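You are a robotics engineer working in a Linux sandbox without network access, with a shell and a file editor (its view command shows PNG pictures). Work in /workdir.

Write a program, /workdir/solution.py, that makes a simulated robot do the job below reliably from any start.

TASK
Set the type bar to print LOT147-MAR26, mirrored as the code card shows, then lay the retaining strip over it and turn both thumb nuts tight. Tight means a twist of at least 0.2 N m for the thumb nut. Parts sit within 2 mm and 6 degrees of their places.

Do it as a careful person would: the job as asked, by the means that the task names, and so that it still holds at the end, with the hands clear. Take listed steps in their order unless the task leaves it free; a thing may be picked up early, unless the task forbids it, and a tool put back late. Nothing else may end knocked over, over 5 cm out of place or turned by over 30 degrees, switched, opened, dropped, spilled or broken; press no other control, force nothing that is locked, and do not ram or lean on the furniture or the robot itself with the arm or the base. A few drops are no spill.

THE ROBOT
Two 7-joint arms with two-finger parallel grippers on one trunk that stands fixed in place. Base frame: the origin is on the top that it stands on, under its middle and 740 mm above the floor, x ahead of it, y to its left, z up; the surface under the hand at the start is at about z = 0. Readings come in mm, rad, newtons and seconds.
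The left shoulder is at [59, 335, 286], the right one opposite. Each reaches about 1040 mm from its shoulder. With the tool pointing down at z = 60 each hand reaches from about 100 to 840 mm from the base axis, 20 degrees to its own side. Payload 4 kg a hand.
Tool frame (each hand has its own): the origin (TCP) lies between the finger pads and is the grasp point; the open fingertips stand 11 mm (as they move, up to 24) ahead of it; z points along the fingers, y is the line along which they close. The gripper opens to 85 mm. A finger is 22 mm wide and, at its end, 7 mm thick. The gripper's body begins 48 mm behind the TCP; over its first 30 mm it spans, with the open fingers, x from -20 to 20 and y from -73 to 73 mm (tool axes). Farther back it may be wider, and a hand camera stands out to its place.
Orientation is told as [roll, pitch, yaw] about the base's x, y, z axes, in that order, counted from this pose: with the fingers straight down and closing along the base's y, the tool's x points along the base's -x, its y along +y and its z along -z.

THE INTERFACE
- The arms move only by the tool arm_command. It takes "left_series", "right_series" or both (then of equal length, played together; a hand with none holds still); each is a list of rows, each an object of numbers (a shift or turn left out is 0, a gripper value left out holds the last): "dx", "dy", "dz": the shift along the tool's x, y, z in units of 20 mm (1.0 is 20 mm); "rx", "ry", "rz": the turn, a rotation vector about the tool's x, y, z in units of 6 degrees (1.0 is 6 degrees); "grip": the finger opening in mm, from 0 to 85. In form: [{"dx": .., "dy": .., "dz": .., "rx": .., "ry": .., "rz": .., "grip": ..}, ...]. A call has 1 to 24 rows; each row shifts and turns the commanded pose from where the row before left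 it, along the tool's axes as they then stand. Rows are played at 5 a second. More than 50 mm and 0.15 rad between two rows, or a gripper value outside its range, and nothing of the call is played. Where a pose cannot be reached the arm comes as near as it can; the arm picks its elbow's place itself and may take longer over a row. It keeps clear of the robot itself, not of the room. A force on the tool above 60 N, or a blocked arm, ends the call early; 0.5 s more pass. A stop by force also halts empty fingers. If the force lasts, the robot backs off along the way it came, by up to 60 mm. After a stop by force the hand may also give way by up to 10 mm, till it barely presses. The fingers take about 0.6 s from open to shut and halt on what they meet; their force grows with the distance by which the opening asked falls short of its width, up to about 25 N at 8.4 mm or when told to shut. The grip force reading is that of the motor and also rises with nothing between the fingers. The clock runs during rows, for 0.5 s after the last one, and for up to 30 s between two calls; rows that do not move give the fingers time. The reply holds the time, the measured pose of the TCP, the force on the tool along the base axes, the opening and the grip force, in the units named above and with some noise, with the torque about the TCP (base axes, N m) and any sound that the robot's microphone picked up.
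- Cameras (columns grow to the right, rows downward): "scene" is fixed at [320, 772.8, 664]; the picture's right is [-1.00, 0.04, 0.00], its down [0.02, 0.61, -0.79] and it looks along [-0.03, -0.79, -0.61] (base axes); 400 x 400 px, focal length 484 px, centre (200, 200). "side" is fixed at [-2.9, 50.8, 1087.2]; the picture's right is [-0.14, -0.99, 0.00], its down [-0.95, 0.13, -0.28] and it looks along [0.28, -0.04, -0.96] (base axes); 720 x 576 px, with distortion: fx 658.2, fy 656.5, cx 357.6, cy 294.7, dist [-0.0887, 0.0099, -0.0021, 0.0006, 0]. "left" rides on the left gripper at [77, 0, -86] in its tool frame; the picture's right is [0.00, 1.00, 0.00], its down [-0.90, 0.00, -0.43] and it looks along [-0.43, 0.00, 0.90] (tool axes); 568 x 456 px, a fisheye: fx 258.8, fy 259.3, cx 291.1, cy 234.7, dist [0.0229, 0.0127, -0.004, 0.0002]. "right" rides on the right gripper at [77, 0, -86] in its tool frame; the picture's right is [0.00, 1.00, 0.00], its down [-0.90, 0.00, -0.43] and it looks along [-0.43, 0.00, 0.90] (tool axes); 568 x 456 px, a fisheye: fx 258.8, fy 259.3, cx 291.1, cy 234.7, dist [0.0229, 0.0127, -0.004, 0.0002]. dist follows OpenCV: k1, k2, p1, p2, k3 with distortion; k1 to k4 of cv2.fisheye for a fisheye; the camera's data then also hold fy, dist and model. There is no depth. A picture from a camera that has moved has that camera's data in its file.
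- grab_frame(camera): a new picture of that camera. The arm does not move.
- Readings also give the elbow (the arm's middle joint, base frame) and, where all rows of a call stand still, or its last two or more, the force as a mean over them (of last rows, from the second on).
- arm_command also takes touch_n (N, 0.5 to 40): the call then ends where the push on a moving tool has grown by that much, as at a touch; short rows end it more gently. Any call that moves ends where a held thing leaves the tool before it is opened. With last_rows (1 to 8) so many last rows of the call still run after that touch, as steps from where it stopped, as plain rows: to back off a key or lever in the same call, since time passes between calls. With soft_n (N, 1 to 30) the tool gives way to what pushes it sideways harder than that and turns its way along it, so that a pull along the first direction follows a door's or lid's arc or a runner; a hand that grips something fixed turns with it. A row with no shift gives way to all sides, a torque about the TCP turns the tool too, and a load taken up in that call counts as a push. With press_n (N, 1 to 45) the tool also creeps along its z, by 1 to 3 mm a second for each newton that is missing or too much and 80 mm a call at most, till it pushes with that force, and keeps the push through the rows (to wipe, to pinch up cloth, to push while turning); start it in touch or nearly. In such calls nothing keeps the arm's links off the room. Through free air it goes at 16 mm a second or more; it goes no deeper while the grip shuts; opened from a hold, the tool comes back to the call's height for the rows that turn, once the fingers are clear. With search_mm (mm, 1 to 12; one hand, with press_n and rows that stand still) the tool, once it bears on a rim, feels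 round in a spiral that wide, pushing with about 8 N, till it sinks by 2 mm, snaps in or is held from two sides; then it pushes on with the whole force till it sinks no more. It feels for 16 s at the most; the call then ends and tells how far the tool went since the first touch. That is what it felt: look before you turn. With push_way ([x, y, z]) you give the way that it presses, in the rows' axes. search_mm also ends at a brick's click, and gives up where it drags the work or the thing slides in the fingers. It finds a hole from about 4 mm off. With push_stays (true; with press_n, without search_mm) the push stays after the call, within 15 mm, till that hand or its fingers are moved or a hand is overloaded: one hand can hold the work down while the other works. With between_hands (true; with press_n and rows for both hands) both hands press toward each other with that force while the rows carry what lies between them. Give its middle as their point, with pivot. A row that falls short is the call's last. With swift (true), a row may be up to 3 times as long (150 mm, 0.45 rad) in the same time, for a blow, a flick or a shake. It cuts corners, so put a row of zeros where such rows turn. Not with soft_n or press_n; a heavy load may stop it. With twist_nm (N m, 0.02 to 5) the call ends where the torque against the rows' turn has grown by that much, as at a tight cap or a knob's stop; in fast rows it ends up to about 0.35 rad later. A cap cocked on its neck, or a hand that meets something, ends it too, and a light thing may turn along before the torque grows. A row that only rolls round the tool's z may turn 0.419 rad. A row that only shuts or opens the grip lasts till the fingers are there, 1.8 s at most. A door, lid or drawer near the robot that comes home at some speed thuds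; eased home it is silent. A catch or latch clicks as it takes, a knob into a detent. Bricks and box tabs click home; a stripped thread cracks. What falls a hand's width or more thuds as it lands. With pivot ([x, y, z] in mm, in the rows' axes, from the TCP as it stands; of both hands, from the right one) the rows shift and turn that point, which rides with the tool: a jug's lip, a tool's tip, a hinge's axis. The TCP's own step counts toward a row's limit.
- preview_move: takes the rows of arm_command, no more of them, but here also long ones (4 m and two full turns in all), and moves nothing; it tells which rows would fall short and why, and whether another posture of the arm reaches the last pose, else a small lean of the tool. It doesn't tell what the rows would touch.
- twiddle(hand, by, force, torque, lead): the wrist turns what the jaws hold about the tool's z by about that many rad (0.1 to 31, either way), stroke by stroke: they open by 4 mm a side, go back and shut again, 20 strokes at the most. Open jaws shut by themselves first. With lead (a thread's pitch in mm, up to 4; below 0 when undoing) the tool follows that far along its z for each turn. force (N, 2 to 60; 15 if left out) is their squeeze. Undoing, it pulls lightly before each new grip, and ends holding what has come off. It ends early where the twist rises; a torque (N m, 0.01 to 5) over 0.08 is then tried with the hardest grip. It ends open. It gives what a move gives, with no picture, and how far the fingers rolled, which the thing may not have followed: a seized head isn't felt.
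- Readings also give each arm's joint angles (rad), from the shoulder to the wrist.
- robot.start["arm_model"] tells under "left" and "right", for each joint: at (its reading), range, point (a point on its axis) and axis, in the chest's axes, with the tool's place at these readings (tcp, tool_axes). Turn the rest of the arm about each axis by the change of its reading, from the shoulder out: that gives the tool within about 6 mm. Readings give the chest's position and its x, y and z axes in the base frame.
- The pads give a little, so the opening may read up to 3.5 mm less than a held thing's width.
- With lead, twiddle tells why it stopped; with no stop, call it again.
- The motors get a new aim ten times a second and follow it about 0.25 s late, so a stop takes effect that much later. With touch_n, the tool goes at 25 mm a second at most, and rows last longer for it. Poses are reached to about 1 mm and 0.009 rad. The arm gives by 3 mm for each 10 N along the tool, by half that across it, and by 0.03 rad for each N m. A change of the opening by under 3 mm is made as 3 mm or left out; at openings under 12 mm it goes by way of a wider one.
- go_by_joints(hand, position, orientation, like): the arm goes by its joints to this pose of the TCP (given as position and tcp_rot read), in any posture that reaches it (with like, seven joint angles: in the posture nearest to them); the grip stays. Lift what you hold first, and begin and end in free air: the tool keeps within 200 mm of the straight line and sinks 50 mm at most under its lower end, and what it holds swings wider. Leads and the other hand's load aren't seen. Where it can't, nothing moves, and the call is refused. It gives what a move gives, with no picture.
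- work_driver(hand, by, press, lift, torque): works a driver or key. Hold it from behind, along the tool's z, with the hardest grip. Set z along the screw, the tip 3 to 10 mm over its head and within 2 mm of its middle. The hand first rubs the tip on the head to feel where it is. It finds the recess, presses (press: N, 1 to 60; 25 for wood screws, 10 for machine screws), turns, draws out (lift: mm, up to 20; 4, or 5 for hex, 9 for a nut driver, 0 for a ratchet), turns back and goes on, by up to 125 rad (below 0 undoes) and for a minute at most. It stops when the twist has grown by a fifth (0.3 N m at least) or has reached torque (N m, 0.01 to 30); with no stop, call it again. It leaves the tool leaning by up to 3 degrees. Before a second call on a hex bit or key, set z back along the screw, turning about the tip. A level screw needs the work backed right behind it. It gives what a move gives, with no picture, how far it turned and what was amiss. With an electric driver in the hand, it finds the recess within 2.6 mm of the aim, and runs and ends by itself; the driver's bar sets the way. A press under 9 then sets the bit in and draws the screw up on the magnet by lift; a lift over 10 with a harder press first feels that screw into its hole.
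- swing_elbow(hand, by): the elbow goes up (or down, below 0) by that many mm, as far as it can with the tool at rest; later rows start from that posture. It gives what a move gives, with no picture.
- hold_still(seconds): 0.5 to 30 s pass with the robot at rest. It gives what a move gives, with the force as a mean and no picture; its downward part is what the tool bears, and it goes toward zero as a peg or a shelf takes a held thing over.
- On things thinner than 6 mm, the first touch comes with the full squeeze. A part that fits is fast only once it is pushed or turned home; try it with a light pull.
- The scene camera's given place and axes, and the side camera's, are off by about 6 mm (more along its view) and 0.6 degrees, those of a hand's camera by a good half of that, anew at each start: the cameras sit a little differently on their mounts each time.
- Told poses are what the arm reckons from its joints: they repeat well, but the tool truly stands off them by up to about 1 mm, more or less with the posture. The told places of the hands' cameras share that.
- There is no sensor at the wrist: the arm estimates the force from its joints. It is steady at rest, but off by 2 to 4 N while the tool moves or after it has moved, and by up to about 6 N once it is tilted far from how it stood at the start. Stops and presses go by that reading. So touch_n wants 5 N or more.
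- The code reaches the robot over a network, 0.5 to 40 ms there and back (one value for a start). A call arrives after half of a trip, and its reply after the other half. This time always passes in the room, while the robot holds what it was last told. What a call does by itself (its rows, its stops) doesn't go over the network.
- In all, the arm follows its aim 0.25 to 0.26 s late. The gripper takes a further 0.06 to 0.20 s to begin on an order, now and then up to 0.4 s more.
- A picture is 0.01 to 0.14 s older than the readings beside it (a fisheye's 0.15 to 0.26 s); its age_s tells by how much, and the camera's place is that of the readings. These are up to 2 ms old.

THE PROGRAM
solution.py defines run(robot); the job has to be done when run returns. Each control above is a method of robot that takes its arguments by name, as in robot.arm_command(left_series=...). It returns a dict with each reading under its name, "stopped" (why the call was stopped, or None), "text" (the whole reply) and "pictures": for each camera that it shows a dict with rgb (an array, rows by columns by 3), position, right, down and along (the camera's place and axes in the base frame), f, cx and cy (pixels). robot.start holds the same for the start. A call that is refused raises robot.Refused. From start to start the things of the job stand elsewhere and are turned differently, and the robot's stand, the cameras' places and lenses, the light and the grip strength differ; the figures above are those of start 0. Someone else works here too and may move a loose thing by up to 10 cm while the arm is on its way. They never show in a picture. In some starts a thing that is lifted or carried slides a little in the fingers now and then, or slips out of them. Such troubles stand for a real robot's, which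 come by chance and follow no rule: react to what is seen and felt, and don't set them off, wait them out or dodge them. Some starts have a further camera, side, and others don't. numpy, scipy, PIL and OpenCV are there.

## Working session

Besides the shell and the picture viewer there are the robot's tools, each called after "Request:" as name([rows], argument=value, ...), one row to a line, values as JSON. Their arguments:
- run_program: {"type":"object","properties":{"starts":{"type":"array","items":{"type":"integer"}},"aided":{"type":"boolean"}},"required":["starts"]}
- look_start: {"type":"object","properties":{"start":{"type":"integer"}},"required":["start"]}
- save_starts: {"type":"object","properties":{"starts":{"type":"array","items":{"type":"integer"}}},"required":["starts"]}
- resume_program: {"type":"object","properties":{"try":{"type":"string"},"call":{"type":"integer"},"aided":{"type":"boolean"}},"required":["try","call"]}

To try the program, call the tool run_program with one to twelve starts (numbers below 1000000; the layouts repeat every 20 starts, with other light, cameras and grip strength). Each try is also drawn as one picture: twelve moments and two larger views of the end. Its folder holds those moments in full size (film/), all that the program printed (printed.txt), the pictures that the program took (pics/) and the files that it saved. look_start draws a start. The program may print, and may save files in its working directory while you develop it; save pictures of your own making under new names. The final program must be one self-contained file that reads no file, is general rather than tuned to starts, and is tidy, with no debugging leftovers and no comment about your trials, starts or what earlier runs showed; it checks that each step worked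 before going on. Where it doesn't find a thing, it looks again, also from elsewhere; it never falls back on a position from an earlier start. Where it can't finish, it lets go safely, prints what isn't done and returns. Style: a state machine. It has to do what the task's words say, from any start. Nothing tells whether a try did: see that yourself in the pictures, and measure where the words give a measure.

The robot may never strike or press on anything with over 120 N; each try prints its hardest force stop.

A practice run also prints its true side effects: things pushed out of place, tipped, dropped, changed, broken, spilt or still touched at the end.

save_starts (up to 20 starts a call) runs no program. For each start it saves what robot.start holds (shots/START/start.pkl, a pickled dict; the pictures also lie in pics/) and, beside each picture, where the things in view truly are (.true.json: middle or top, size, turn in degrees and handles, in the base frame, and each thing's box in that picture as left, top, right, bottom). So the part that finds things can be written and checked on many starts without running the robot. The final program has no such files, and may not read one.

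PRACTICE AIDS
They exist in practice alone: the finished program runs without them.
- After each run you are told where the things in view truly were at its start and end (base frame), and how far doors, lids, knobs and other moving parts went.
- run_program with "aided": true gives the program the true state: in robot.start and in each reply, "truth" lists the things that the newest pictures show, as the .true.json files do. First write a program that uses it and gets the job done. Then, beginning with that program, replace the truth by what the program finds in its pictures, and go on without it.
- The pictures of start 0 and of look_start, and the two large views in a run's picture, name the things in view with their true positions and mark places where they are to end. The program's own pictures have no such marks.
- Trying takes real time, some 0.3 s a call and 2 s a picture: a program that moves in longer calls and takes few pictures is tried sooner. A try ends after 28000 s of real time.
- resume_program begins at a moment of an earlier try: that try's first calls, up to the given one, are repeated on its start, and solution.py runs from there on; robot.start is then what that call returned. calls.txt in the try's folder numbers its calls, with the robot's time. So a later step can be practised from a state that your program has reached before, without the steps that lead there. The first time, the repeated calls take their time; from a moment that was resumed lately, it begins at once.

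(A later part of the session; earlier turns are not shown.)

```bash
cd /workdir; cat src/b_vision.py
```

```text
# ---------------------------------------------------------------- vision

def sample(image, pixels):
    """The image at these (column, row) pairs."""
    count = pixels.size // 2
    rows = np.resize(pixels.astype(np.float32), (count // 256 + 1, 256, 2))
    values = cv2.remap(image, rows, None, cv2.INTER_LINEAR, borderMode=cv2.BORDER_REPLICATE)
    return values.reshape((-1,) + image.shape[2:])[:count].reshape(pixels.shape[:-1] + image.shape[2:])


class Eye:
    """What is known of one hand's camera: the error of its mount and its colours for wood and paper."""

    def __init__(self):
        self.mount = np.zeros(6)
        self.wood, self.paper = -0.45, 0.0


class View:
    """One picture of a hand's fisheye camera."""

    def __init__(self, picture, eye, tcp, tool, opening):
        self.eye, self.tcp, self.tool, self.opening = eye, tcp, tool, opening
        rgb = np.asarray(picture["rgb"], np.float32)[..., :3]
        self.light, self.red, self.blue = rgb.mean(axis=2), rgb[..., 0], rgb[..., 2]
        self.log_light = np.log(self.light + 15)
        self.colour = np.log(cv2.GaussianBlur(rgb, (0, 0), 0.6) + 6)
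        self.blueness = self.colour[..., 2] - self.colour[..., 0]
        u, _, v = np.linalg.svd(np.array([picture["right"], picture["down"], picture["along"]], float).T)
        self.told_axes, self.told_place = u @ v, tcp + tool @ CAMERA_AT
        self.focal = np.array([picture["f"], picture.get("fy", picture["f"])], float)
        self.centre = np.array([picture["cx"], picture["cy"]], float)
        self.lens = np.array(picture["dist"][:4], float)

    @property
    def tone(self):
        """Blueness on a scale with the table's wood at 0 and white paper at 1."""
        return (self.blueness - np.float32(self.eye.wood)) / np.float32(self.eye.paper - self.eye.wood)

    @property
    def place(self):
        return self.told_place + self.told_axes @ self.eye.mount[:3]

    def in_camera(self, points, mount=None):
        mount = self.eye.mount if mount is None else mount
        return ((points - self.told_place) @ self.told_axes - mount[:3]) @ Rotation.from_rotvec(mount[3:]).as_matrix()

    def project(self, points, mount=None):
        q = self.in_camera(points, mount)
        off = np.hypot(q[..., 0], q[..., 1]) + 1e-9
        angle = np.arctan2(off, q[..., 2])
        a2, k = angle ** 2, self.lens
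        bent = angle * (1 + a2 * (k[0] + a2 * (k[1] + a2 * (k[2] + a2 * k[3]))))
        return q[..., :2] * (bent / off)[..., None] * self.focal + self.centre

    def sees(self, points):
        """Which points lie in the picture and are not hidden by the gripper."""
        q, pixels = self.in_camera(points), self.project(points)
        seen = q[..., 2] > 0.5 * np.linalg.norm(q, axis=-1)
        seen &= np.all((pixels > 4) & (pixels < np.array(self.light.shape[::-1]) - 5), axis=-1)
        origin, ray = (self.place - self.tcp) @ self.tool, (points - self.place) @ self.tool
        tip, half = tip_ahead(self.opening), self.opening / 2
        for x, front in ((20.0, -10.0), (12.0, tip + 2), (-12.0, tip + 2)):
            part = (x - origin[0]) / np.minimum(ray[..., 0], -1e-6)
            y, z = np.abs(origin[1] + part * ray[..., 1]), origin[2] + part * ray[..., 2]
            finger = (z < front) & (y > half - 1) & (y < half + 12 + 0.8 * (tip - z))
            seen &= ~((part < 1) & (finger | (z < -45)))
        return seen

    def at(self, image, points):
        return sample(image, self.project(points))

    def at_height(self, point, height):
        """The point of that height on the line of sight through a point."""
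        ray = point - self.place
        return self.place + ray * ((height - self.place[2]) / ray[..., 2])[..., None]


def mosaic(views, points, channel):
    """A channel at these points, each from the view that looks at it most steeply, and which points were seen."""
    values, best = None, np.zeros(points.shape[:-1])
    for view in views:
        ray = view.place - points
        steep = np.where(view.sees(points), ray[..., 2] / np.linalg.norm(ray, axis=-1), 0.0)
        seen = view.at(getattr(view, channel), points)
        values = np.zeros_like(seen) if values is None else values
        better = steep > best
        values[better], best[better] = seen[better], steep[better]
    return values, best > 0


def disc(radius):
    return cv2.getStructuringElement(cv2.MORPH_ELLIPSE, (2 * radius + 1, 2 * radius + 1))


def morph(mask, operation, radius):
    return cv2.morphologyEx(mask.astype(np.uint8), operation, disc(radius)).astype(bool)


def blobs(mask, least):
    """The connected parts of a mask with at least that many cells, the largest first."""
    labels, count = ndimage.label(mask)
    sizes = np.bincount(labels.ravel(), minlength=count + 1)[1:]
    return [labels == i + 1 for i in np.argsort(-sizes) if sizes[i] >= least]


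def peaks(score, least, spacing):
    """The cells of a score's local maxima, the highest first."""
    cells = np.argwhere((score >= ndimage.maximum_filter(score, spacing)) & (score > least))
    return sorted(map(tuple, cells), key=lambda cell: -score[cell])


def long_box(points):
    """The place and size of the least rectangle round level points, its x axis toward the robot's right."""
    (x, y), (a, b), yaw = cv2.minAreaRect(points[:, :2].astype(np.float32))
    if a < b:
        a, b, yaw = b, a, yaw + 90
    return Place(np.array([x, y, 0.0]), wrapped(yaw + 90, 180) - 90), (a, b)


def learn_colours(view):
    """Takes the camera's colours from a view of the table with a card at its far side."""
    points = grid(250, 300, 4) + [view.place[0] + 60, view.place[1], 0]
    values = view.at(view.blueness, points)[view.sees(points) & (view.at(view.light, points) > 45)]
    levels = np.arange(-1.4, 0.8, 0.01)
    counts = ndimage.gaussian_filter1d(np.histogram(values, np.r_[levels, 0.8] - 0.005)[0].astype(float), 3)
    wood = levels[np.argmax(counts * (levels < np.percentile(values, 45)))]
    view.eye.wood = wood
    tops = counts * (counts >= ndimage.maximum_filter1d(counts, 11)) * (np.abs(levels - wood - 0.55) < 0.3)
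    view.eye.paper = levels[np.argmax(tops)] if tops.any() else wood + 0.45


def find_edges(image, pixels, window):
    """Finds the falling edge next to each row of pixels: a point on it, its normal and its contrast per pixel."""
    tangent = pixels[:, -1] - pixels[:, 0]
    normal = tangent[:, ::-1] * [-1, 1] / (np.linalg.norm(tangent, axis=1, keepdims=True) + 1e-9)
    offsets = np.arange(-window - 1, window + 1.01, 0.25)
    profile = sample(image, pixels[:, :, None] + normal[:, None, None] * offsets[:, None]).mean(axis=1)
    fall = -4 * ndimage.gaussian_filter1d(profile, 2.0, axis=1, order=1, mode="nearest")
    tops = np.where(fall >= ndimage.maximum_filter1d(fall, 3, axis=1), fall, 0) * (np.abs(offsets) <= window)
    top = np.argmax(tops * np.exp(-0.5 * (offsets / (0.6 * window)) ** 2), axis=1).clip(1, len(offsets) - 2)
    rows = np.arange(len(pixels))
    before, peak, after = fall[rows, top - 1], fall[rows, top], fall[rows, top + 1]
    offset = offsets[top] + 0.125 * (before - after) / np.minimum(before - 2 * peak + after, -1e-9)
    return pixels.mean(axis=1) + normal * offset[:, None], normal, tops[rows, top]


def fit_edges(images, project, usable, start, doubt, contrast, windows):
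    """Fits a model's parameters so that its edges, which project(parameters) draws into each image, lie on
    falling edges there. Gives the parameters and the share of the usable edges that agree."""
    fitted = prior = np.array(start, float)
    for window in windows:
        found = [find_edges(image, pixels, window) for image, pixels in zip(images, project(fitted))]
        points, normals, contrasts = (np.concatenate(part) for part in zip(*found))
        good = usable & (contrasts > contrast)

        def misses(x):
            return ((np.concatenate(project(x)).mean(axis=1) - points) * normals).sum(axis=1)[good]

        def residuals(x):
            miss = misses(x) / (0.25 * window)
            return np.r_[np.sign(miss) * np.sqrt(np.log1p(miss ** 2)), (x - prior) / doubt]

        fitted = least_squares(residuals, fitted, x_scale=doubt, max_nfev=12).x
    return fitted, np.sum(np.abs(misses(fitted)) < 0.6) / max(1, usable.sum())


def best_place(view, image, edges, guess, reach, heights, turns=(0.0,)):
    """The place of a thing, within reach of a guess and off by one of the heights and turns, that lays its
    level edges best on falling edges of the image."""
    half = np.ceil(np.abs(edges[..., :2]).max(axis=(0, 1))).astype(int)
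    inward = np.cross(UP, edges[:, 1] - edges[:, 0])[:, :2]
    model = np.zeros((*(2 * half + 1), 2), np.float32)
    cells = np.round(along(edges, 4)[..., :2] + half).astype(int)
    np.add.at(model, (cells[..., 0], cells[..., 1]), np.sign(inward)[:, None])
    field, trials = grid(*(half + reach), 1.0) + edges[0, 0, 2] * UP, []
    seen = view.sees(guess.point(field))[..., None]
    for height, turn in itertools.product(heights, turns):
        place = Place(guess.p + height * UP, guess.yaw + turn)
        slopes = np.dstack(np.gradient(cv2.GaussianBlur(view.at(image, place.point(field)), (0, 0), 0.7))) * seen
        score = cv2.matchTemplate(np.sign(slopes) * np.sqrt(np.abs(slopes)), model, cv2.TM_CCORR)
        i, j = np.unravel_index(np.argmax(score), score.shape)
        trials.append((score[i, j], place.shifted(i - reach, j - reach)))
    return max(trials, key=lambda trial: trial[0])[1]


BAR_EDGES = np.concatenate([outline(BAR_SIZE, (14, 2))] + [outline(POCKET_SIZE, centre=pocket_x(i))[:, ::-1]
                                                           for i in range(len(CODE))]) + BAR_TOP * UP
TRAY_EDGES = outline(TRAY_SIZE, (12, 8)) + TRAY_TOP * UP
STRIP_EDGES = np.concatenate([outline(STRIP_SIZE, (12, 6)), outline(WINDOW_SIZE, (6, 4))[:, ::-1]]) + STRIP_THICK * UP


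def calibrate(views, bar):
    """Fits the camera's mount and the bar's place to views of the empty bar from several sides, of which the
    first shows all of it. Gives them with the share of the bar's edges that agree."""
    eye, count = views[0].eye, len(views)
    points = along(BAR_EDGES)
    heights = np.arange(-14.0, 14.1, 2.0)
    bar = Place(bar.p, best_place(views[0], views[0].light, BAR_EDGES, bar, 22, heights, np.arange(-3.0, 3.1)).yaw)
    shifts = [best_place(view, view.light, BAR_EDGES, bar, 22, heights, (-0.6, 0.0, 0.6)).p - bar.p for view in views]

    def project_each(x):
        return [view.project(Place(bar.p + shift + x[3 * i:3 * i + 3], bar.yaw + x[-1]).point(points))
                for i, (view, shift) in enumerate(zip(views, shifts))]

    def project_all(x):
        placed = Place(bar.p + [x[6], x[7], 0], bar.yaw + x[8]).point(points)
        return [view.project(placed + x[9 + 3 * i:12 + 3 * i], x[:6]) for i, view in enumerate(views)]

    images = [view.light for view in views]
    usable = np.concatenate([view.sees(bar.point(points) + shift).all(axis=1) for view, shift in zip(views, shifts)])
    rough, _ = fit_edges(images, project_each, usable, np.zeros(3 * count + 1), np.r_[[4.0] * 3 * count, 2.0], 2.5, (4, 3, 2))
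    drawn = np.concatenate(project_each(rough)).mean(axis=1)[usable]
    doubt = np.r_[[4.0] * 3, [0.008] * 3, 20.0, 20.0, 3.0, [0.25] * 3 * count]
    start = np.r_[eye.mount, np.zeros(3 + 3 * count)]
    start = least_squares(lambda x: np.r_[(np.concatenate(project_all(x)).mean(axis=1)[usable] - drawn).ravel(),
                                          (x - start) / doubt], start, x_scale=doubt).x
    start[9:] = 0
    x, share = fit_edges(images, project_all, usable, start, doubt, 2.5, (3, 2, 1.5, 1.2))
    return x[:6], Place(bar.p + [x[6], x[7], 0], bar.yaw + x[8]), share


def fit_bar(view, bar, filled):
    """The bar's place as it shows in one view, in which that many of its pockets are filled or hidden."""
    points = along(np.concatenate([BAR_EDGES[:-4 * len(CODE)], BAR_EDGES[len(BAR_EDGES) - 4 * max(0, len(CODE) - filled):]]))

    def placed(x):
        return Place(bar.point([x[0], x[1], 0]), bar.yaw + x[2])

    x, share = fit_edges([view.light], lambda x: [view.project(placed(x).point(points))], view.sees(bar.point(points)).all(axis=1),
                         np.zeros(3), np.array([0.3, 1.0, 0.2]), 2.5, (3, 2, 1.2))
    return placed(x) if share > 0.5 else bar


def glyph_ink(sign, points, blur):
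    """How dark a slug's face is at these points of its own frame."""
    gap = np.full(points.shape[:-1], np.inf)
    for stroke in FONT[sign]:
        corners = (np.array(stroke, float) - [2, 3]) * [-2, 2]
        for a, b in zip(corners[:-1], corners[1:]):
            part = np.clip((points[..., :2] - a) @ (b - a) / ((b - a) @ (b - a)), 0, 1)
            gap = np.minimum(gap, np.linalg.norm(points[..., :2] - a - part[..., None] * (b - a), axis=-1))
    return 1 / (1 + np.exp((gap - 1.05) / blur))


class Patch:
    """The points of a slug's face at which it is compared with the signs, whatever shadow lies across it."""

    def __init__(self, half_x, half_y, step, blur):
        self.points = grid(half_x, half_y, step)
        x, y, _ = self.points.reshape(-1, 3).T
        self.shading = np.linalg.qr(np.array([x ** 0, x, y], np.float32).T)[0]
        self.glyphs = {sign: self.pattern(-glyph_ink(sign, self.points, blur).ravel()) for sign in FONT}

    def pattern(self, values):
        values = values - values @ self.shading @ self.shading.T
        return values / (np.linalg.norm(values, axis=-1, keepdims=True) + 1e-6)


COARSE, FINE = Patch(6, 8, 1.0, 0.5), Patch(5.5, 7.5, 0.5, 0.35)


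def fit_glyph(view, sign, face):
    """Refines the place of a face that shows this sign; gives it with the match, 1 at best."""
    def moved(x):
        return Place(face.point([x[0], x[1], 0]), face.yaw + x[2])

    def residuals(x):
        return FINE.pattern(view.at(view.log_light, moved(x).point(FINE.points)).ravel()) - FINE.glyphs[sign]

    x, steps = np.zeros(3), np.diag([0.25, 0.25, 2.0])
    for _ in range(6):
        slopes = np.array([residuals(x + step) - residuals(x - step) for step in steps]).T / 2
        x -= steps @ np.clip(np.linalg.lstsq(slopes, residuals(x), rcond=None)[0], -3, 3)
    return moved(x), 1 - 0.5 * np.sum(residuals(x) ** 2)


def read_face(view, point, reach=4, signs=tuple(FONT), turns=tuple(range(0, 360, 10))):
    """The likeliest signs of a face near a point, as (match, sign, place of the face), the best first."""
    field = grid(6 + reach, 8 + reach, 1.0)
    soft = cv2.GaussianBlur(view.log_light, (0, 0), 0.6)
    patches = view.at(soft, np.array([Place(point, turn).point(field) for turn in turns]))
    windows = np.lib.stride_tricks.sliding_window_view(patches, COARSE.points.shape[:2], axis=(1, 2))
    match = COARSE.pattern(windows.reshape(windows.shape[:3] + (-1,))) @ np.float32([COARSE.glyphs[sign] for sign in signs]).T
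    readings = []
    for index in np.argsort(-match.max(axis=(0, 1, 2)))[:4]:
        turn, i, j = np.unravel_index(np.argmax(match[..., index]), match.shape[:3])
        sign = signs[index]
        face, score = fit_glyph(view, sign, Place(point, turns[turn]).shifted(i - reach, j - reach))
        readings.append((score, sign, face))
    return sorted(readings, key=lambda reading: -reading[0])


def looks_like_face(view, sign, face):
    """Whether the whole face is in sight, with dark strokes on an even, pale ground."""
    points, ink = face.point(FINE.points), glyph_ink(sign, FINE.points, 0.35)
    light, ground = view.at(view.light, points), ink < 0.1
    white, evenness = np.median(light[ground]), 0.85 if sign == "-" else 0.55
    return bool(view.sees(points[::11, ::15]).all() and np.median(light[ink > 0.85]) < 0.5 * white
                and np.percentile(light[ground], 8) > evenness * white and 0.35 < np.median(view.at(view.tone, points)[ground]) < 1.6)


def find_faces(view, centre, reach, allowed):
    """Reads the upturned slug faces at the height of centre; allowed(points) tells where they may be."""
    points = grid(reach, reach, 1.0) + centre
    light, tone = view.at(view.light, points), view.at(view.tone, points)
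    white = cv2.morphologyEx(light, cv2.MORPH_CLOSE, disc(3))
    pale = cv2.GaussianBlur((tone > 0.25).astype(np.float32), (0, 0), 3.0)
    ink = cv2.GaussianBlur(np.where(tone > 0.1, 1 - light / (white + 1), 0).astype(np.float32), (0, 0), 3.5)
    score = ink * (pale > 0.6) * view.sees(points) * allowed(points)
    faces = []
    for cell in peaks(score, 0.04, 11)[:30]:
        best, second = read_face(view, points[cell])[:2]
        if best[0] > 0.77 and 1 - second[0] > 1.2 * (1 - best[0]) and looks_like_face(view, *best[1:]):
            faces.append(best)
    return sorted(faces, key=lambda face: -face[0])


def find_nuts(views, centre, half_x, half_y, allowed):
    """Brass rings with a dark bore whose tops lie at the height of centre, as (score, middle), the best first."""
    step = 1.5
    points = grid(half_x, half_y, step) + centre
    offsets = grid(24, 24, step)
    radius, bearing = np.hypot(offsets[..., 0], offsets[..., 1]), np.arctan2(offsets[..., 1], offsets[..., 0])

    def mean(image, inner, outer, sector=True):
        kernel = ((radius >= inner) & (radius <= outer) & sector).astype(np.float32)
        return cv2.filter2D(image, -1, kernel / kernel.sum(), borderType=cv2.BORDER_REPLICATE)

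    found = []
    for view in views:
        colour, tone = view.at(view.colour, points), view.at(view.tone, points)
        light = colour[..., :2].mean(axis=2)
        brass = np.dstack([1.5 * light, colour[..., 1] - colour[..., 2]])
        rims = []
        for middle in np.arange(8) * math.pi / 4:
            sector = np.cos(bearing - middle) > 0.9
            rims.append(np.linalg.norm(mean(brass, 6, 11, sector) - mean(brass, 16, 21, sector), axis=2))
        rim = np.sort(rims, axis=0)[1:4].mean(axis=0)
        bore = np.min([mean(light, 5, 10, np.cos(bearing - middle) > 0.7) for middle in np.arange(4) * math.pi / 2], axis=0)
        score = np.sqrt(np.maximum(bore - mean(light, 0, 2.2), 0) * rim) * (mean(tone, 5, 11) < 0.25)
        score *= morph(view.sees(points), cv2.MORPH_ERODE, 7) & allowed(points)
        found += [(score[cell], points[cell]) for cell in peaks(score, 0.22, 15)]
    nuts = []
    for score, point in sorted(found, key=lambda nut: -nut[0]):
        if all(apart(point, other) > 20 for _, other in nuts):
            nuts.append((score, point))
    return nuts


def find_bore(view, top, reach=2.0):
    """The middle of a nut's bore near a point of its top, and how much darker it is than the brass."""
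    shifts, patch = grid(reach, reach, 0.2).reshape(-1, 3), grid(6, 6, 0.5).reshape(-1, 3)
    radius = np.linalg.norm(patch, axis=1)
    light = view.at(view.light, top + shifts[:, None] + patch)
    bore, brass = (light[:, ring].mean(axis=1) for ring in (radius <= NUT_BORE / 2, (radius > 3.4) & (radius < 5.5)))
    best = np.argmax(brass - bore)
    return top + shifts[best], 1 - bore[best] / (brass[best] + 1)


def unevenness(view, top):
    """How much the light varies from the bore outward over a nut: little on its flat top, much round its collar."""
    radii, bearings = np.arange(5.0, 10.1, 0.5), np.radians(np.arange(0, 360, 15))
    spokes = radii[:, None, None] * np.stack([np.cos(bearings), np.sin(bearings), 0 * bearings], axis=-1)
    light = view.at(view.log_light, top + spokes)
    return np.median(np.std(light - np.vander(radii, 2) @ np.polyfit(radii, light, 1), axis=0))


def silhouette(view, solids, middle, half):
    """How much of each cell of a level 1 mm grid round a point is hidden by convex solids."""
    fine = np.zeros((8 * half + 4, 8 * half + 4), np.uint8)
    for solid in solids:
        corners = 4 * ((view.at_height(solid, middle[2]) - middle)[:, 1::-1] + half) + 1.5
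        cv2.fillConvexPoly(fine, cv2.convexHull(np.round(corners).astype(np.int32)), 255)
    return cv2.resize(fine, None, fx=0.25, fy=0.25, interpolation=cv2.INTER_AREA) / np.float32(255)


def slug_colour(known, view, points):
    """From -1 to 1: how much each cell of such a grid looks like a slug; 0 where known solids account for it."""
    half = len(points) // 2
    tone, unknown = view.at(view.tone, points), 1 - cv2.dilate(silhouette(view, known, points[half, half], half), disc(1))
    return np.float32(np.clip(np.minimum((tone - 0.4) / 0.2, (1.15 - tone) / 0.1), -1, 1) * view.sees(points) * unknown)


def brass_colour(view, points):
    """From -1 to 1: how much each cell of a level grid looks like brass. That is yellower than the wood round it,
    or else glares, which counts for half."""
    def over_ground(values):
        values = values - np.median(values)
        return values - (cv2.medianBlur(np.clip(120 * values + 128.5, 0, 255).astype(np.uint8), 61) - 128.0) / 120

    red, green, blue = np.moveaxis(view.at(view.colour, points), -1, 0)
    yellow, orange = over_ground(green - blue), over_ground(red - green)
    hue = cv2.morphologyEx(np.minimum(yellow, yellow - 1.5 * orange) * (view.at(view.light, points) > 25), cv2.MORPH_CLOSE, disc(1))
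    glare = (over_ground(green) > 0.3) & (yellow + orange > -0.25)
    return np.float32(np.where(glare, np.maximum(hue / 0.1 - 1, 0.5), hue / 0.1 - 1).clip(-1, 1) * view.sees(points))


def fit_silhouette(views, colour, shapes, middle, turns, reach):
    """Tries shapes, each a list of convex solids, at these turns and within reach of a point, on the patches that
    colour(view, grid) marks. Gives the best one's match, 1 where it covers a patch exactly, its index and its place."""
    half, trials = 40, []
    patches = [colour(view, grid(half + reach, half + reach, 1.0) + middle) for view in views]
    for (index, solids), turn in itertools.product(enumerate(shapes), turns):
        shadows = [silhouette(view, Place(middle, turn).point(solids), middle, half) for view in views]
        score = sum(cv2.matchTemplate(image, shadow, cv2.TM_CCORR)
                    - cv2.matchTemplate(np.maximum(image, 0), cv2.dilate(shadow, disc(3)) - shadow, cv2.TM_CCORR)
                    for image, shadow in zip(patches, shadows))
        i, j = np.unravel_index(np.argmax(score), score.shape)
        trials.append((score[i, j], score[i, j] / np.sum(shadows), index, Place(middle + [i - reach, j - reach, 0], turn)))
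    return max(trials, key=lambda trial: trial[0])[1:]


def find_strip(views, near):
    """The place of the blue strip in a region of points at about its height."""
    tone, seen = mosaic(views, near, "tone")
    for blob in blobs(morph(seen & (tone > 1.7), cv2.MORPH_CLOSE, 2), 500):
        place, size = long_box(near[blob])
        if 0.85 < size[0] / STRIP_SIZE[0] < 1.25 and 0.6 < size[1] / STRIP_SIZE[1] < 1.6:
            return place
    return None


def fit_strip(views, strip, doubt, reach, heights=(0.0,)):
    """Fits the strip's top face, from a guess of its place. Gives the place, the slopes across and along it
    in degrees, and the share of its edges that agree. doubt is for x, y, z, yaw and the slopes."""
    blues = [view.blue - np.float32(math.exp(view.eye.wood)) * view.red for view in views]
    points, middle = along(STRIP_EDGES), best_place(views[0], blues[0], STRIP_EDGES, strip, reach, heights).p

    def placed(x):
        return middle + x[:3] + points @ Rotation.from_euler("xyz", [x[4], x[5], strip.yaw + x[3]], degrees=True).as_matrix().T

    usable = np.concatenate([view.sees(placed(np.zeros(6))).all(axis=1) for view in views])
    x, share = fit_edges(blues, lambda x: [view.project(placed(x)) for view in views], usable, np.zeros(6),
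                         np.array(doubt, float), 2.0, (7, 4, 2.5, 1.5))
    return Place(middle + x[:3], strip.yaw + x[3]), x[4:], share
```

```bash
cd /workdir; cat dev/tfall.py; cat dev/lib.py | head -60; cat dev/ed.py; cat dev/exk.py; ls; ls tries 2>/dev/null | tail -30
```

```text
from tplan import *
rng=np.random.default_rng(int(sys.argv[1]) if sys.argv[1:] else 0)
for i in range(20):
    j=setup(i); sc=j.scene; out=[]; t0=time.time()
    for arm in j.arms: j.use(arm); j.park()
    for k in range(5):
        po=(SLUG_POSTURES[1:]+[NUT_UPSIDE_DOWN,SLUG_POSTURES[1]])[k]
        while True:
            p=np.array([rng.uniform(130,480),rng.uniform(-350,350),0]); f=Fallen(po,Place(p,rng.uniform(0,360)))
            if sc.low_gap(p,f)>20 and sc.card_gap(p)>30 and sc.robot_gap(p)>60: break
        try:
            plan=j.planner.plan(f,j.arm); a=j.planner.turning_arm(Fallen(po,plan.target),plan.grasp.arm)
            f=Fallen(po,plan.target); s=f'{k}:{plan.grasp.arm.name[0]}{a.name[0]}{np.round(plan.target.p[:2]-sc.bar.p[:2]).astype(int).tolist()}@{plan.target.yaw:.0f}'
            j.use(a)
            while not f.is_upright:
                g,nx,tn=f.turning(a); j.part=f; j.travel(g.pose.raised(30),40); a.pose=g.pose.raised(48); j.part,j.held=nx,tn; j.top=0; j.travel(tn.pose_for(tn.place).raised(16)); j.held=None; a.pose=tn.pose.raised(30); f=nx
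                s+=f' tw{a.twist(g.pose):.0f}>{a.twist(tn.pose):.0f}b{a.bend(g.pose):.0f}>{a.bend(tn.pose):.0f}'
            j.park(); out.append(s)
        except Trouble as e: out.append(f'{k}:!!{np.round(p)}{e}'); j.held=None; j.arm.pose=j.arm.parking
    print(i,'%.0fs'%(time.time()-t0),' | '.join(out))
for po in SLUG_POSTURES[1:]+[NUT_UPSIDE_DOWN]:
    f=Fallen(po,Place(np.zeros(3),0))
    while not f.is_upright:
        g,nx,tn=f.turning(j.arms[0]); print(f.posture.leans,np.round(f.size,1),round(f.high,1),np.round(g.pose.p,1),np.round(tn.pose.p,1),tn.pose.tilt); f=nx
import sys,pickle,glob,json,numpy as np,cv2,types,os
sys.path.insert(0,'/workdir/dev')
from vw import sheet,load
def build():
    src=''.join(open(f).read() for f in sorted(glob.glob('/workdir/src/[a-y]_*.py')))
    open('/workdir/dev/sol.py','w').write(src)
build()
import sol
from sol import *
def tool_of(rpy): return Rotation.from_euler('xyz',rpy).as_matrix()@TOOL_DOWN
def start_views(i):
    s=pickle.load(open(f'/workdir/shots/{i}/start.pkl','rb'))
    V=[View(s['pictures'][h],Eye(),np.array(s[h+'_position']),tool_of(s[h+'_tcp_rot']),85) for h in('left','right')]
    T={}
    for f in glob.glob(f'/workdir/shots/{i}/pics/*.true.json'):
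        for t in json.load(open(f))['things']: T[t['name']+str(t['centre'])*('nut' in t['name'])]=t
    return s,V,T
NAMES=dict(zip('letter l,letter o,letter t,figure one,figure four,figure seven,dash,letter m,letter a,letter r,figure two,figure six,figure three,figure five,letter f'.split(','),'LOT147-MAR2635F'))
def load_view(path,eye=None):
    d=pickle.load(open(path,'rb')); pic=dict(d['picture']); pic['rgb']=cv2.imdecode(pic['rgb'],cv2.IMREAD_UNCHANGED)
    if eye is None:
        eye=Eye(); eye.mount=d['mount']; eye.wood=d['wood']; eye.paper=d['paper']
    v=View(pic,eye,d['tcp'],d['tool'],d['opening']); v.rgb=pic['rgb']; v.truth=d['truth']; v.tag=d['tag']; v.arm=d['arm']; v.time=d['time']
    return v
def run_views(run,shared=True):
    eyes={'left':Eye(),'right':Eye()}; out=[]
    for f in sorted(glob.glob(f'/workdir/runs/{run}/view_*.pkl')):
        arm=pickle.load(open(f,'rb'))['arm']
        out.append(load_view(f,eyes[arm] if shared else None))
    return out
def truth_of(views):
    T={}
    for v in views:
        for t in v.truth or []: T[t['name']+str([round(c/20) for c in t['centre']])*('nut' in t['name'])]=t
    return T
def sub(p,*pairs):
    p='/workdir/src/'+p; s=open(p).read()
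    for a,b in zip(pairs[::2],pairs[1::2]):
        assert s.count(a)==1,(s.count(a),a)
        s=s.replace(a,b)
    open(p,'w').write(s)


def run(robot):
    job = Job(_Spy(robot))
    arm, other = job.arms
    def tell(tag, r):
        log(tag, *[(k, r[k]) for k in r if "elbow" in k or "joint angles" in k or k.endswith("position") and "chest" not in k])
        log("   ", _f(arm.pose), robot.preview_move(left_series=arm.rows([arm.pose.at_least(100), arm.pose.at_least(140)]))["text"][:250])
    tell("start", robot.start)
    log("ideal", other.shoulder + other.elbow(other.pose), arm.shoulder + arm.elbow(arm.pose))
    tell("right up", robot.swing_elbow(hand="right", by=100.0))
    r = robot.swing_elbow(hand="left", by=100.0)
    arm.take_over(r)
    tell("left up", r)
dev
mk.sh
pics
runs
shots
solution.py
src
src_bak1
src_bak2
start0
v
```

```bash
cd /workdir; cat dev/tplan.py; cat dev/exd.py
```

```text
from lib import *
import time
class R:
    Refused=KeyError
    def __init__(s,i): s.start=pickle.load(open(f'/workdir/shots/{i}/start.pkl','rb'))
def setup(i):
    s,V,T=start_views(i)
    for v in V: learn_colours(v)
    j=Job(R(i)); sc=j.scene
    st=np.array(T['retaining strip']['centre'])
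    sc.bar=Place(np.array([st[0]-180,st[1],0.]),-90.); sc.strip.place=Place(np.array([st[0],st[1],12.]),-90.)
    table = grid(*TABLE_HALF, CELL) + TABLE_MIDDLE
    sc.find_cards(V,table)
    for k,t in T.items():
        if 'slug' in k:
            sl=sc.slugs[NAMES[k[:-5]]]; sl.place=Place(np.array(t['centre'])-[0,0,17],t['yaw']); sc.rest=sc.strip.place
    P=np.array([x.place.p for x in sc.slugs.values() if x.place is not None])
    for side in (1,-1):
        g=P[side*(P[:,1]-sc.bar.p[1])>0]
        if len(g)>3: sc.trays.append(long_box(g)[0])
    nn=sorted([t['centre'] for k,t in T.items() if 'nut' in k],key=lambda c:c[1])
    for n,c in zip(sc.nuts,nn): n.place=Place(np.array(c)-[0,0,6],-90.)
    for a in j.arms:
        a.bar=sc.bar
        def mv(steps,opening=None,free=True,a=a):
            prev=a.pose
            for st in steps:
                if isinstance(st,Pose):
                    assert np.linalg.norm(st.p-prev.p)<49.9 and math.hypot(st.yaw-prev.yaw,st.tilt-prev.tilt)<8.55,(prev,st)
                    prev=st; j.rows+=1; j.top=max(j.top,st.p[2])
            a.pose=prev
            if opening: a.opening=opening
        a.move=mv; a.straighten=lambda:None
    j.rows=0; j.top=0
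    return j
if __name__=='__main__':
  for i in map(int,sys.argv[1:]) if sys.argv[1:] else range(20):
    j=setup(i); t0=time.time(); out=[]
    for arm in j.arms:
        j.use(arm); j.park(); j.travel(arm.eased(arm.wound(Pose(np.array([340,150*arm.side,290.]),90*arm.side))),85); j.travel(arm.eased(arm.wound(Pose(np.array([340,380*arm.side,290.]),90*arm.side))),85)
    for arm in j.arms[::-1]:
        j.use(arm)
        for y,yaw in [(110, 90 * arm.side), (-20, 90 * arm.side), (-20, 180), (-90, -90 * arm.side)]:
            try: j.travel(arm.eased(arm.wound(Pose(j.scene.bar.p + [0.0, y * arm.side, 115.0], yaw))),60)
            except Trouble as e: out.append(f'CAL{arm.name}{y}')
    for part in j.scene.steps:
        j.part=part
        while True:
          try:
            plan=j.planner.plan(part,j.arm); g=plan.grasp; arm=g.arm
            j.use(arm); far=j.planner.first_look(part,g); j.travel(far,g.width+16); near=j.planner.second_look(part,arm,g,types.SimpleNamespace(place=far.p+far.axes@CAMERA_AT)); j.travel(near); j.travel(g.pose.raised(24)); arm.pose=g.pose.raised(48-part.place.p[2]); j.held=g; j.top=0
            p=g.pose_for(plan.target); j.travel(p.raised(HOVER-plan.target.p[2] if plan.final else 12)); j.held=None; arm.pose=p.raised(45)
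            out.append(f"{part.name[-1] if 'slug' in part.name else part.name[:3]}:{arm.name[0]}{arm.twist(g.pose):.0f}>{arm.twist(p):.0f}"+(f"t{g.pose.tilt:.0f}*" if not plan.final else '')+(f"c{plan.cost:.1f}" if plan.cost>0.9 else '')+(f"h{j.top:.0f}" if j.top>125 else ''))
            part.place=plan.target
            if plan.final: part.done=True; break
          except Trouble as e:
            out.append(f'!!{part.name}:{e}'); part.done=True; j.held=None; break
    print(i,'%.0fs'%(time.time()-t0),j.rows,' '.join(out))

_begin, _carry = Job.begin, Job.carry
_rng = np.random.default_rng(int(abs(__import__("time").time() * 1000)) % 100000)
_dropped = {}


def _b(self):
    self.scene.steps = self.scene.steps[:3] + self.scene.steps[-3:-1]
    return _begin(self)


def _c(self):
    part, arm = self.part, self.arm
    if isinstance(part, Strip) or _dropped.get(part.name, 0) >= (2 if isinstance(part, Nut) else 1):
        return _carry(self)
    _dropped[part.name] = _dropped.get(part.name, 0) + 1
    goal = self.held.pose_for(self.plan.target).raised(HOVER - self.plan.target.p[2])
    route = self.planner.route(arm, goal, self.held.width)
    start = arm.pose
    far = _rng.uniform(60, 130)
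    k = next((i for i, p in enumerate(route) if apart(p.p, start.p) > far), len(route) // 2)
    log("   DROP at", _f(route[k]))
    if k > 1:
        arm.move(route[:k - 1])
    arm.move(route[max(0, k - 1):k + 4], 45.0)
    raise Trouble("dropped on purpose")


Job.begin, Job.carry = _b, _c
```

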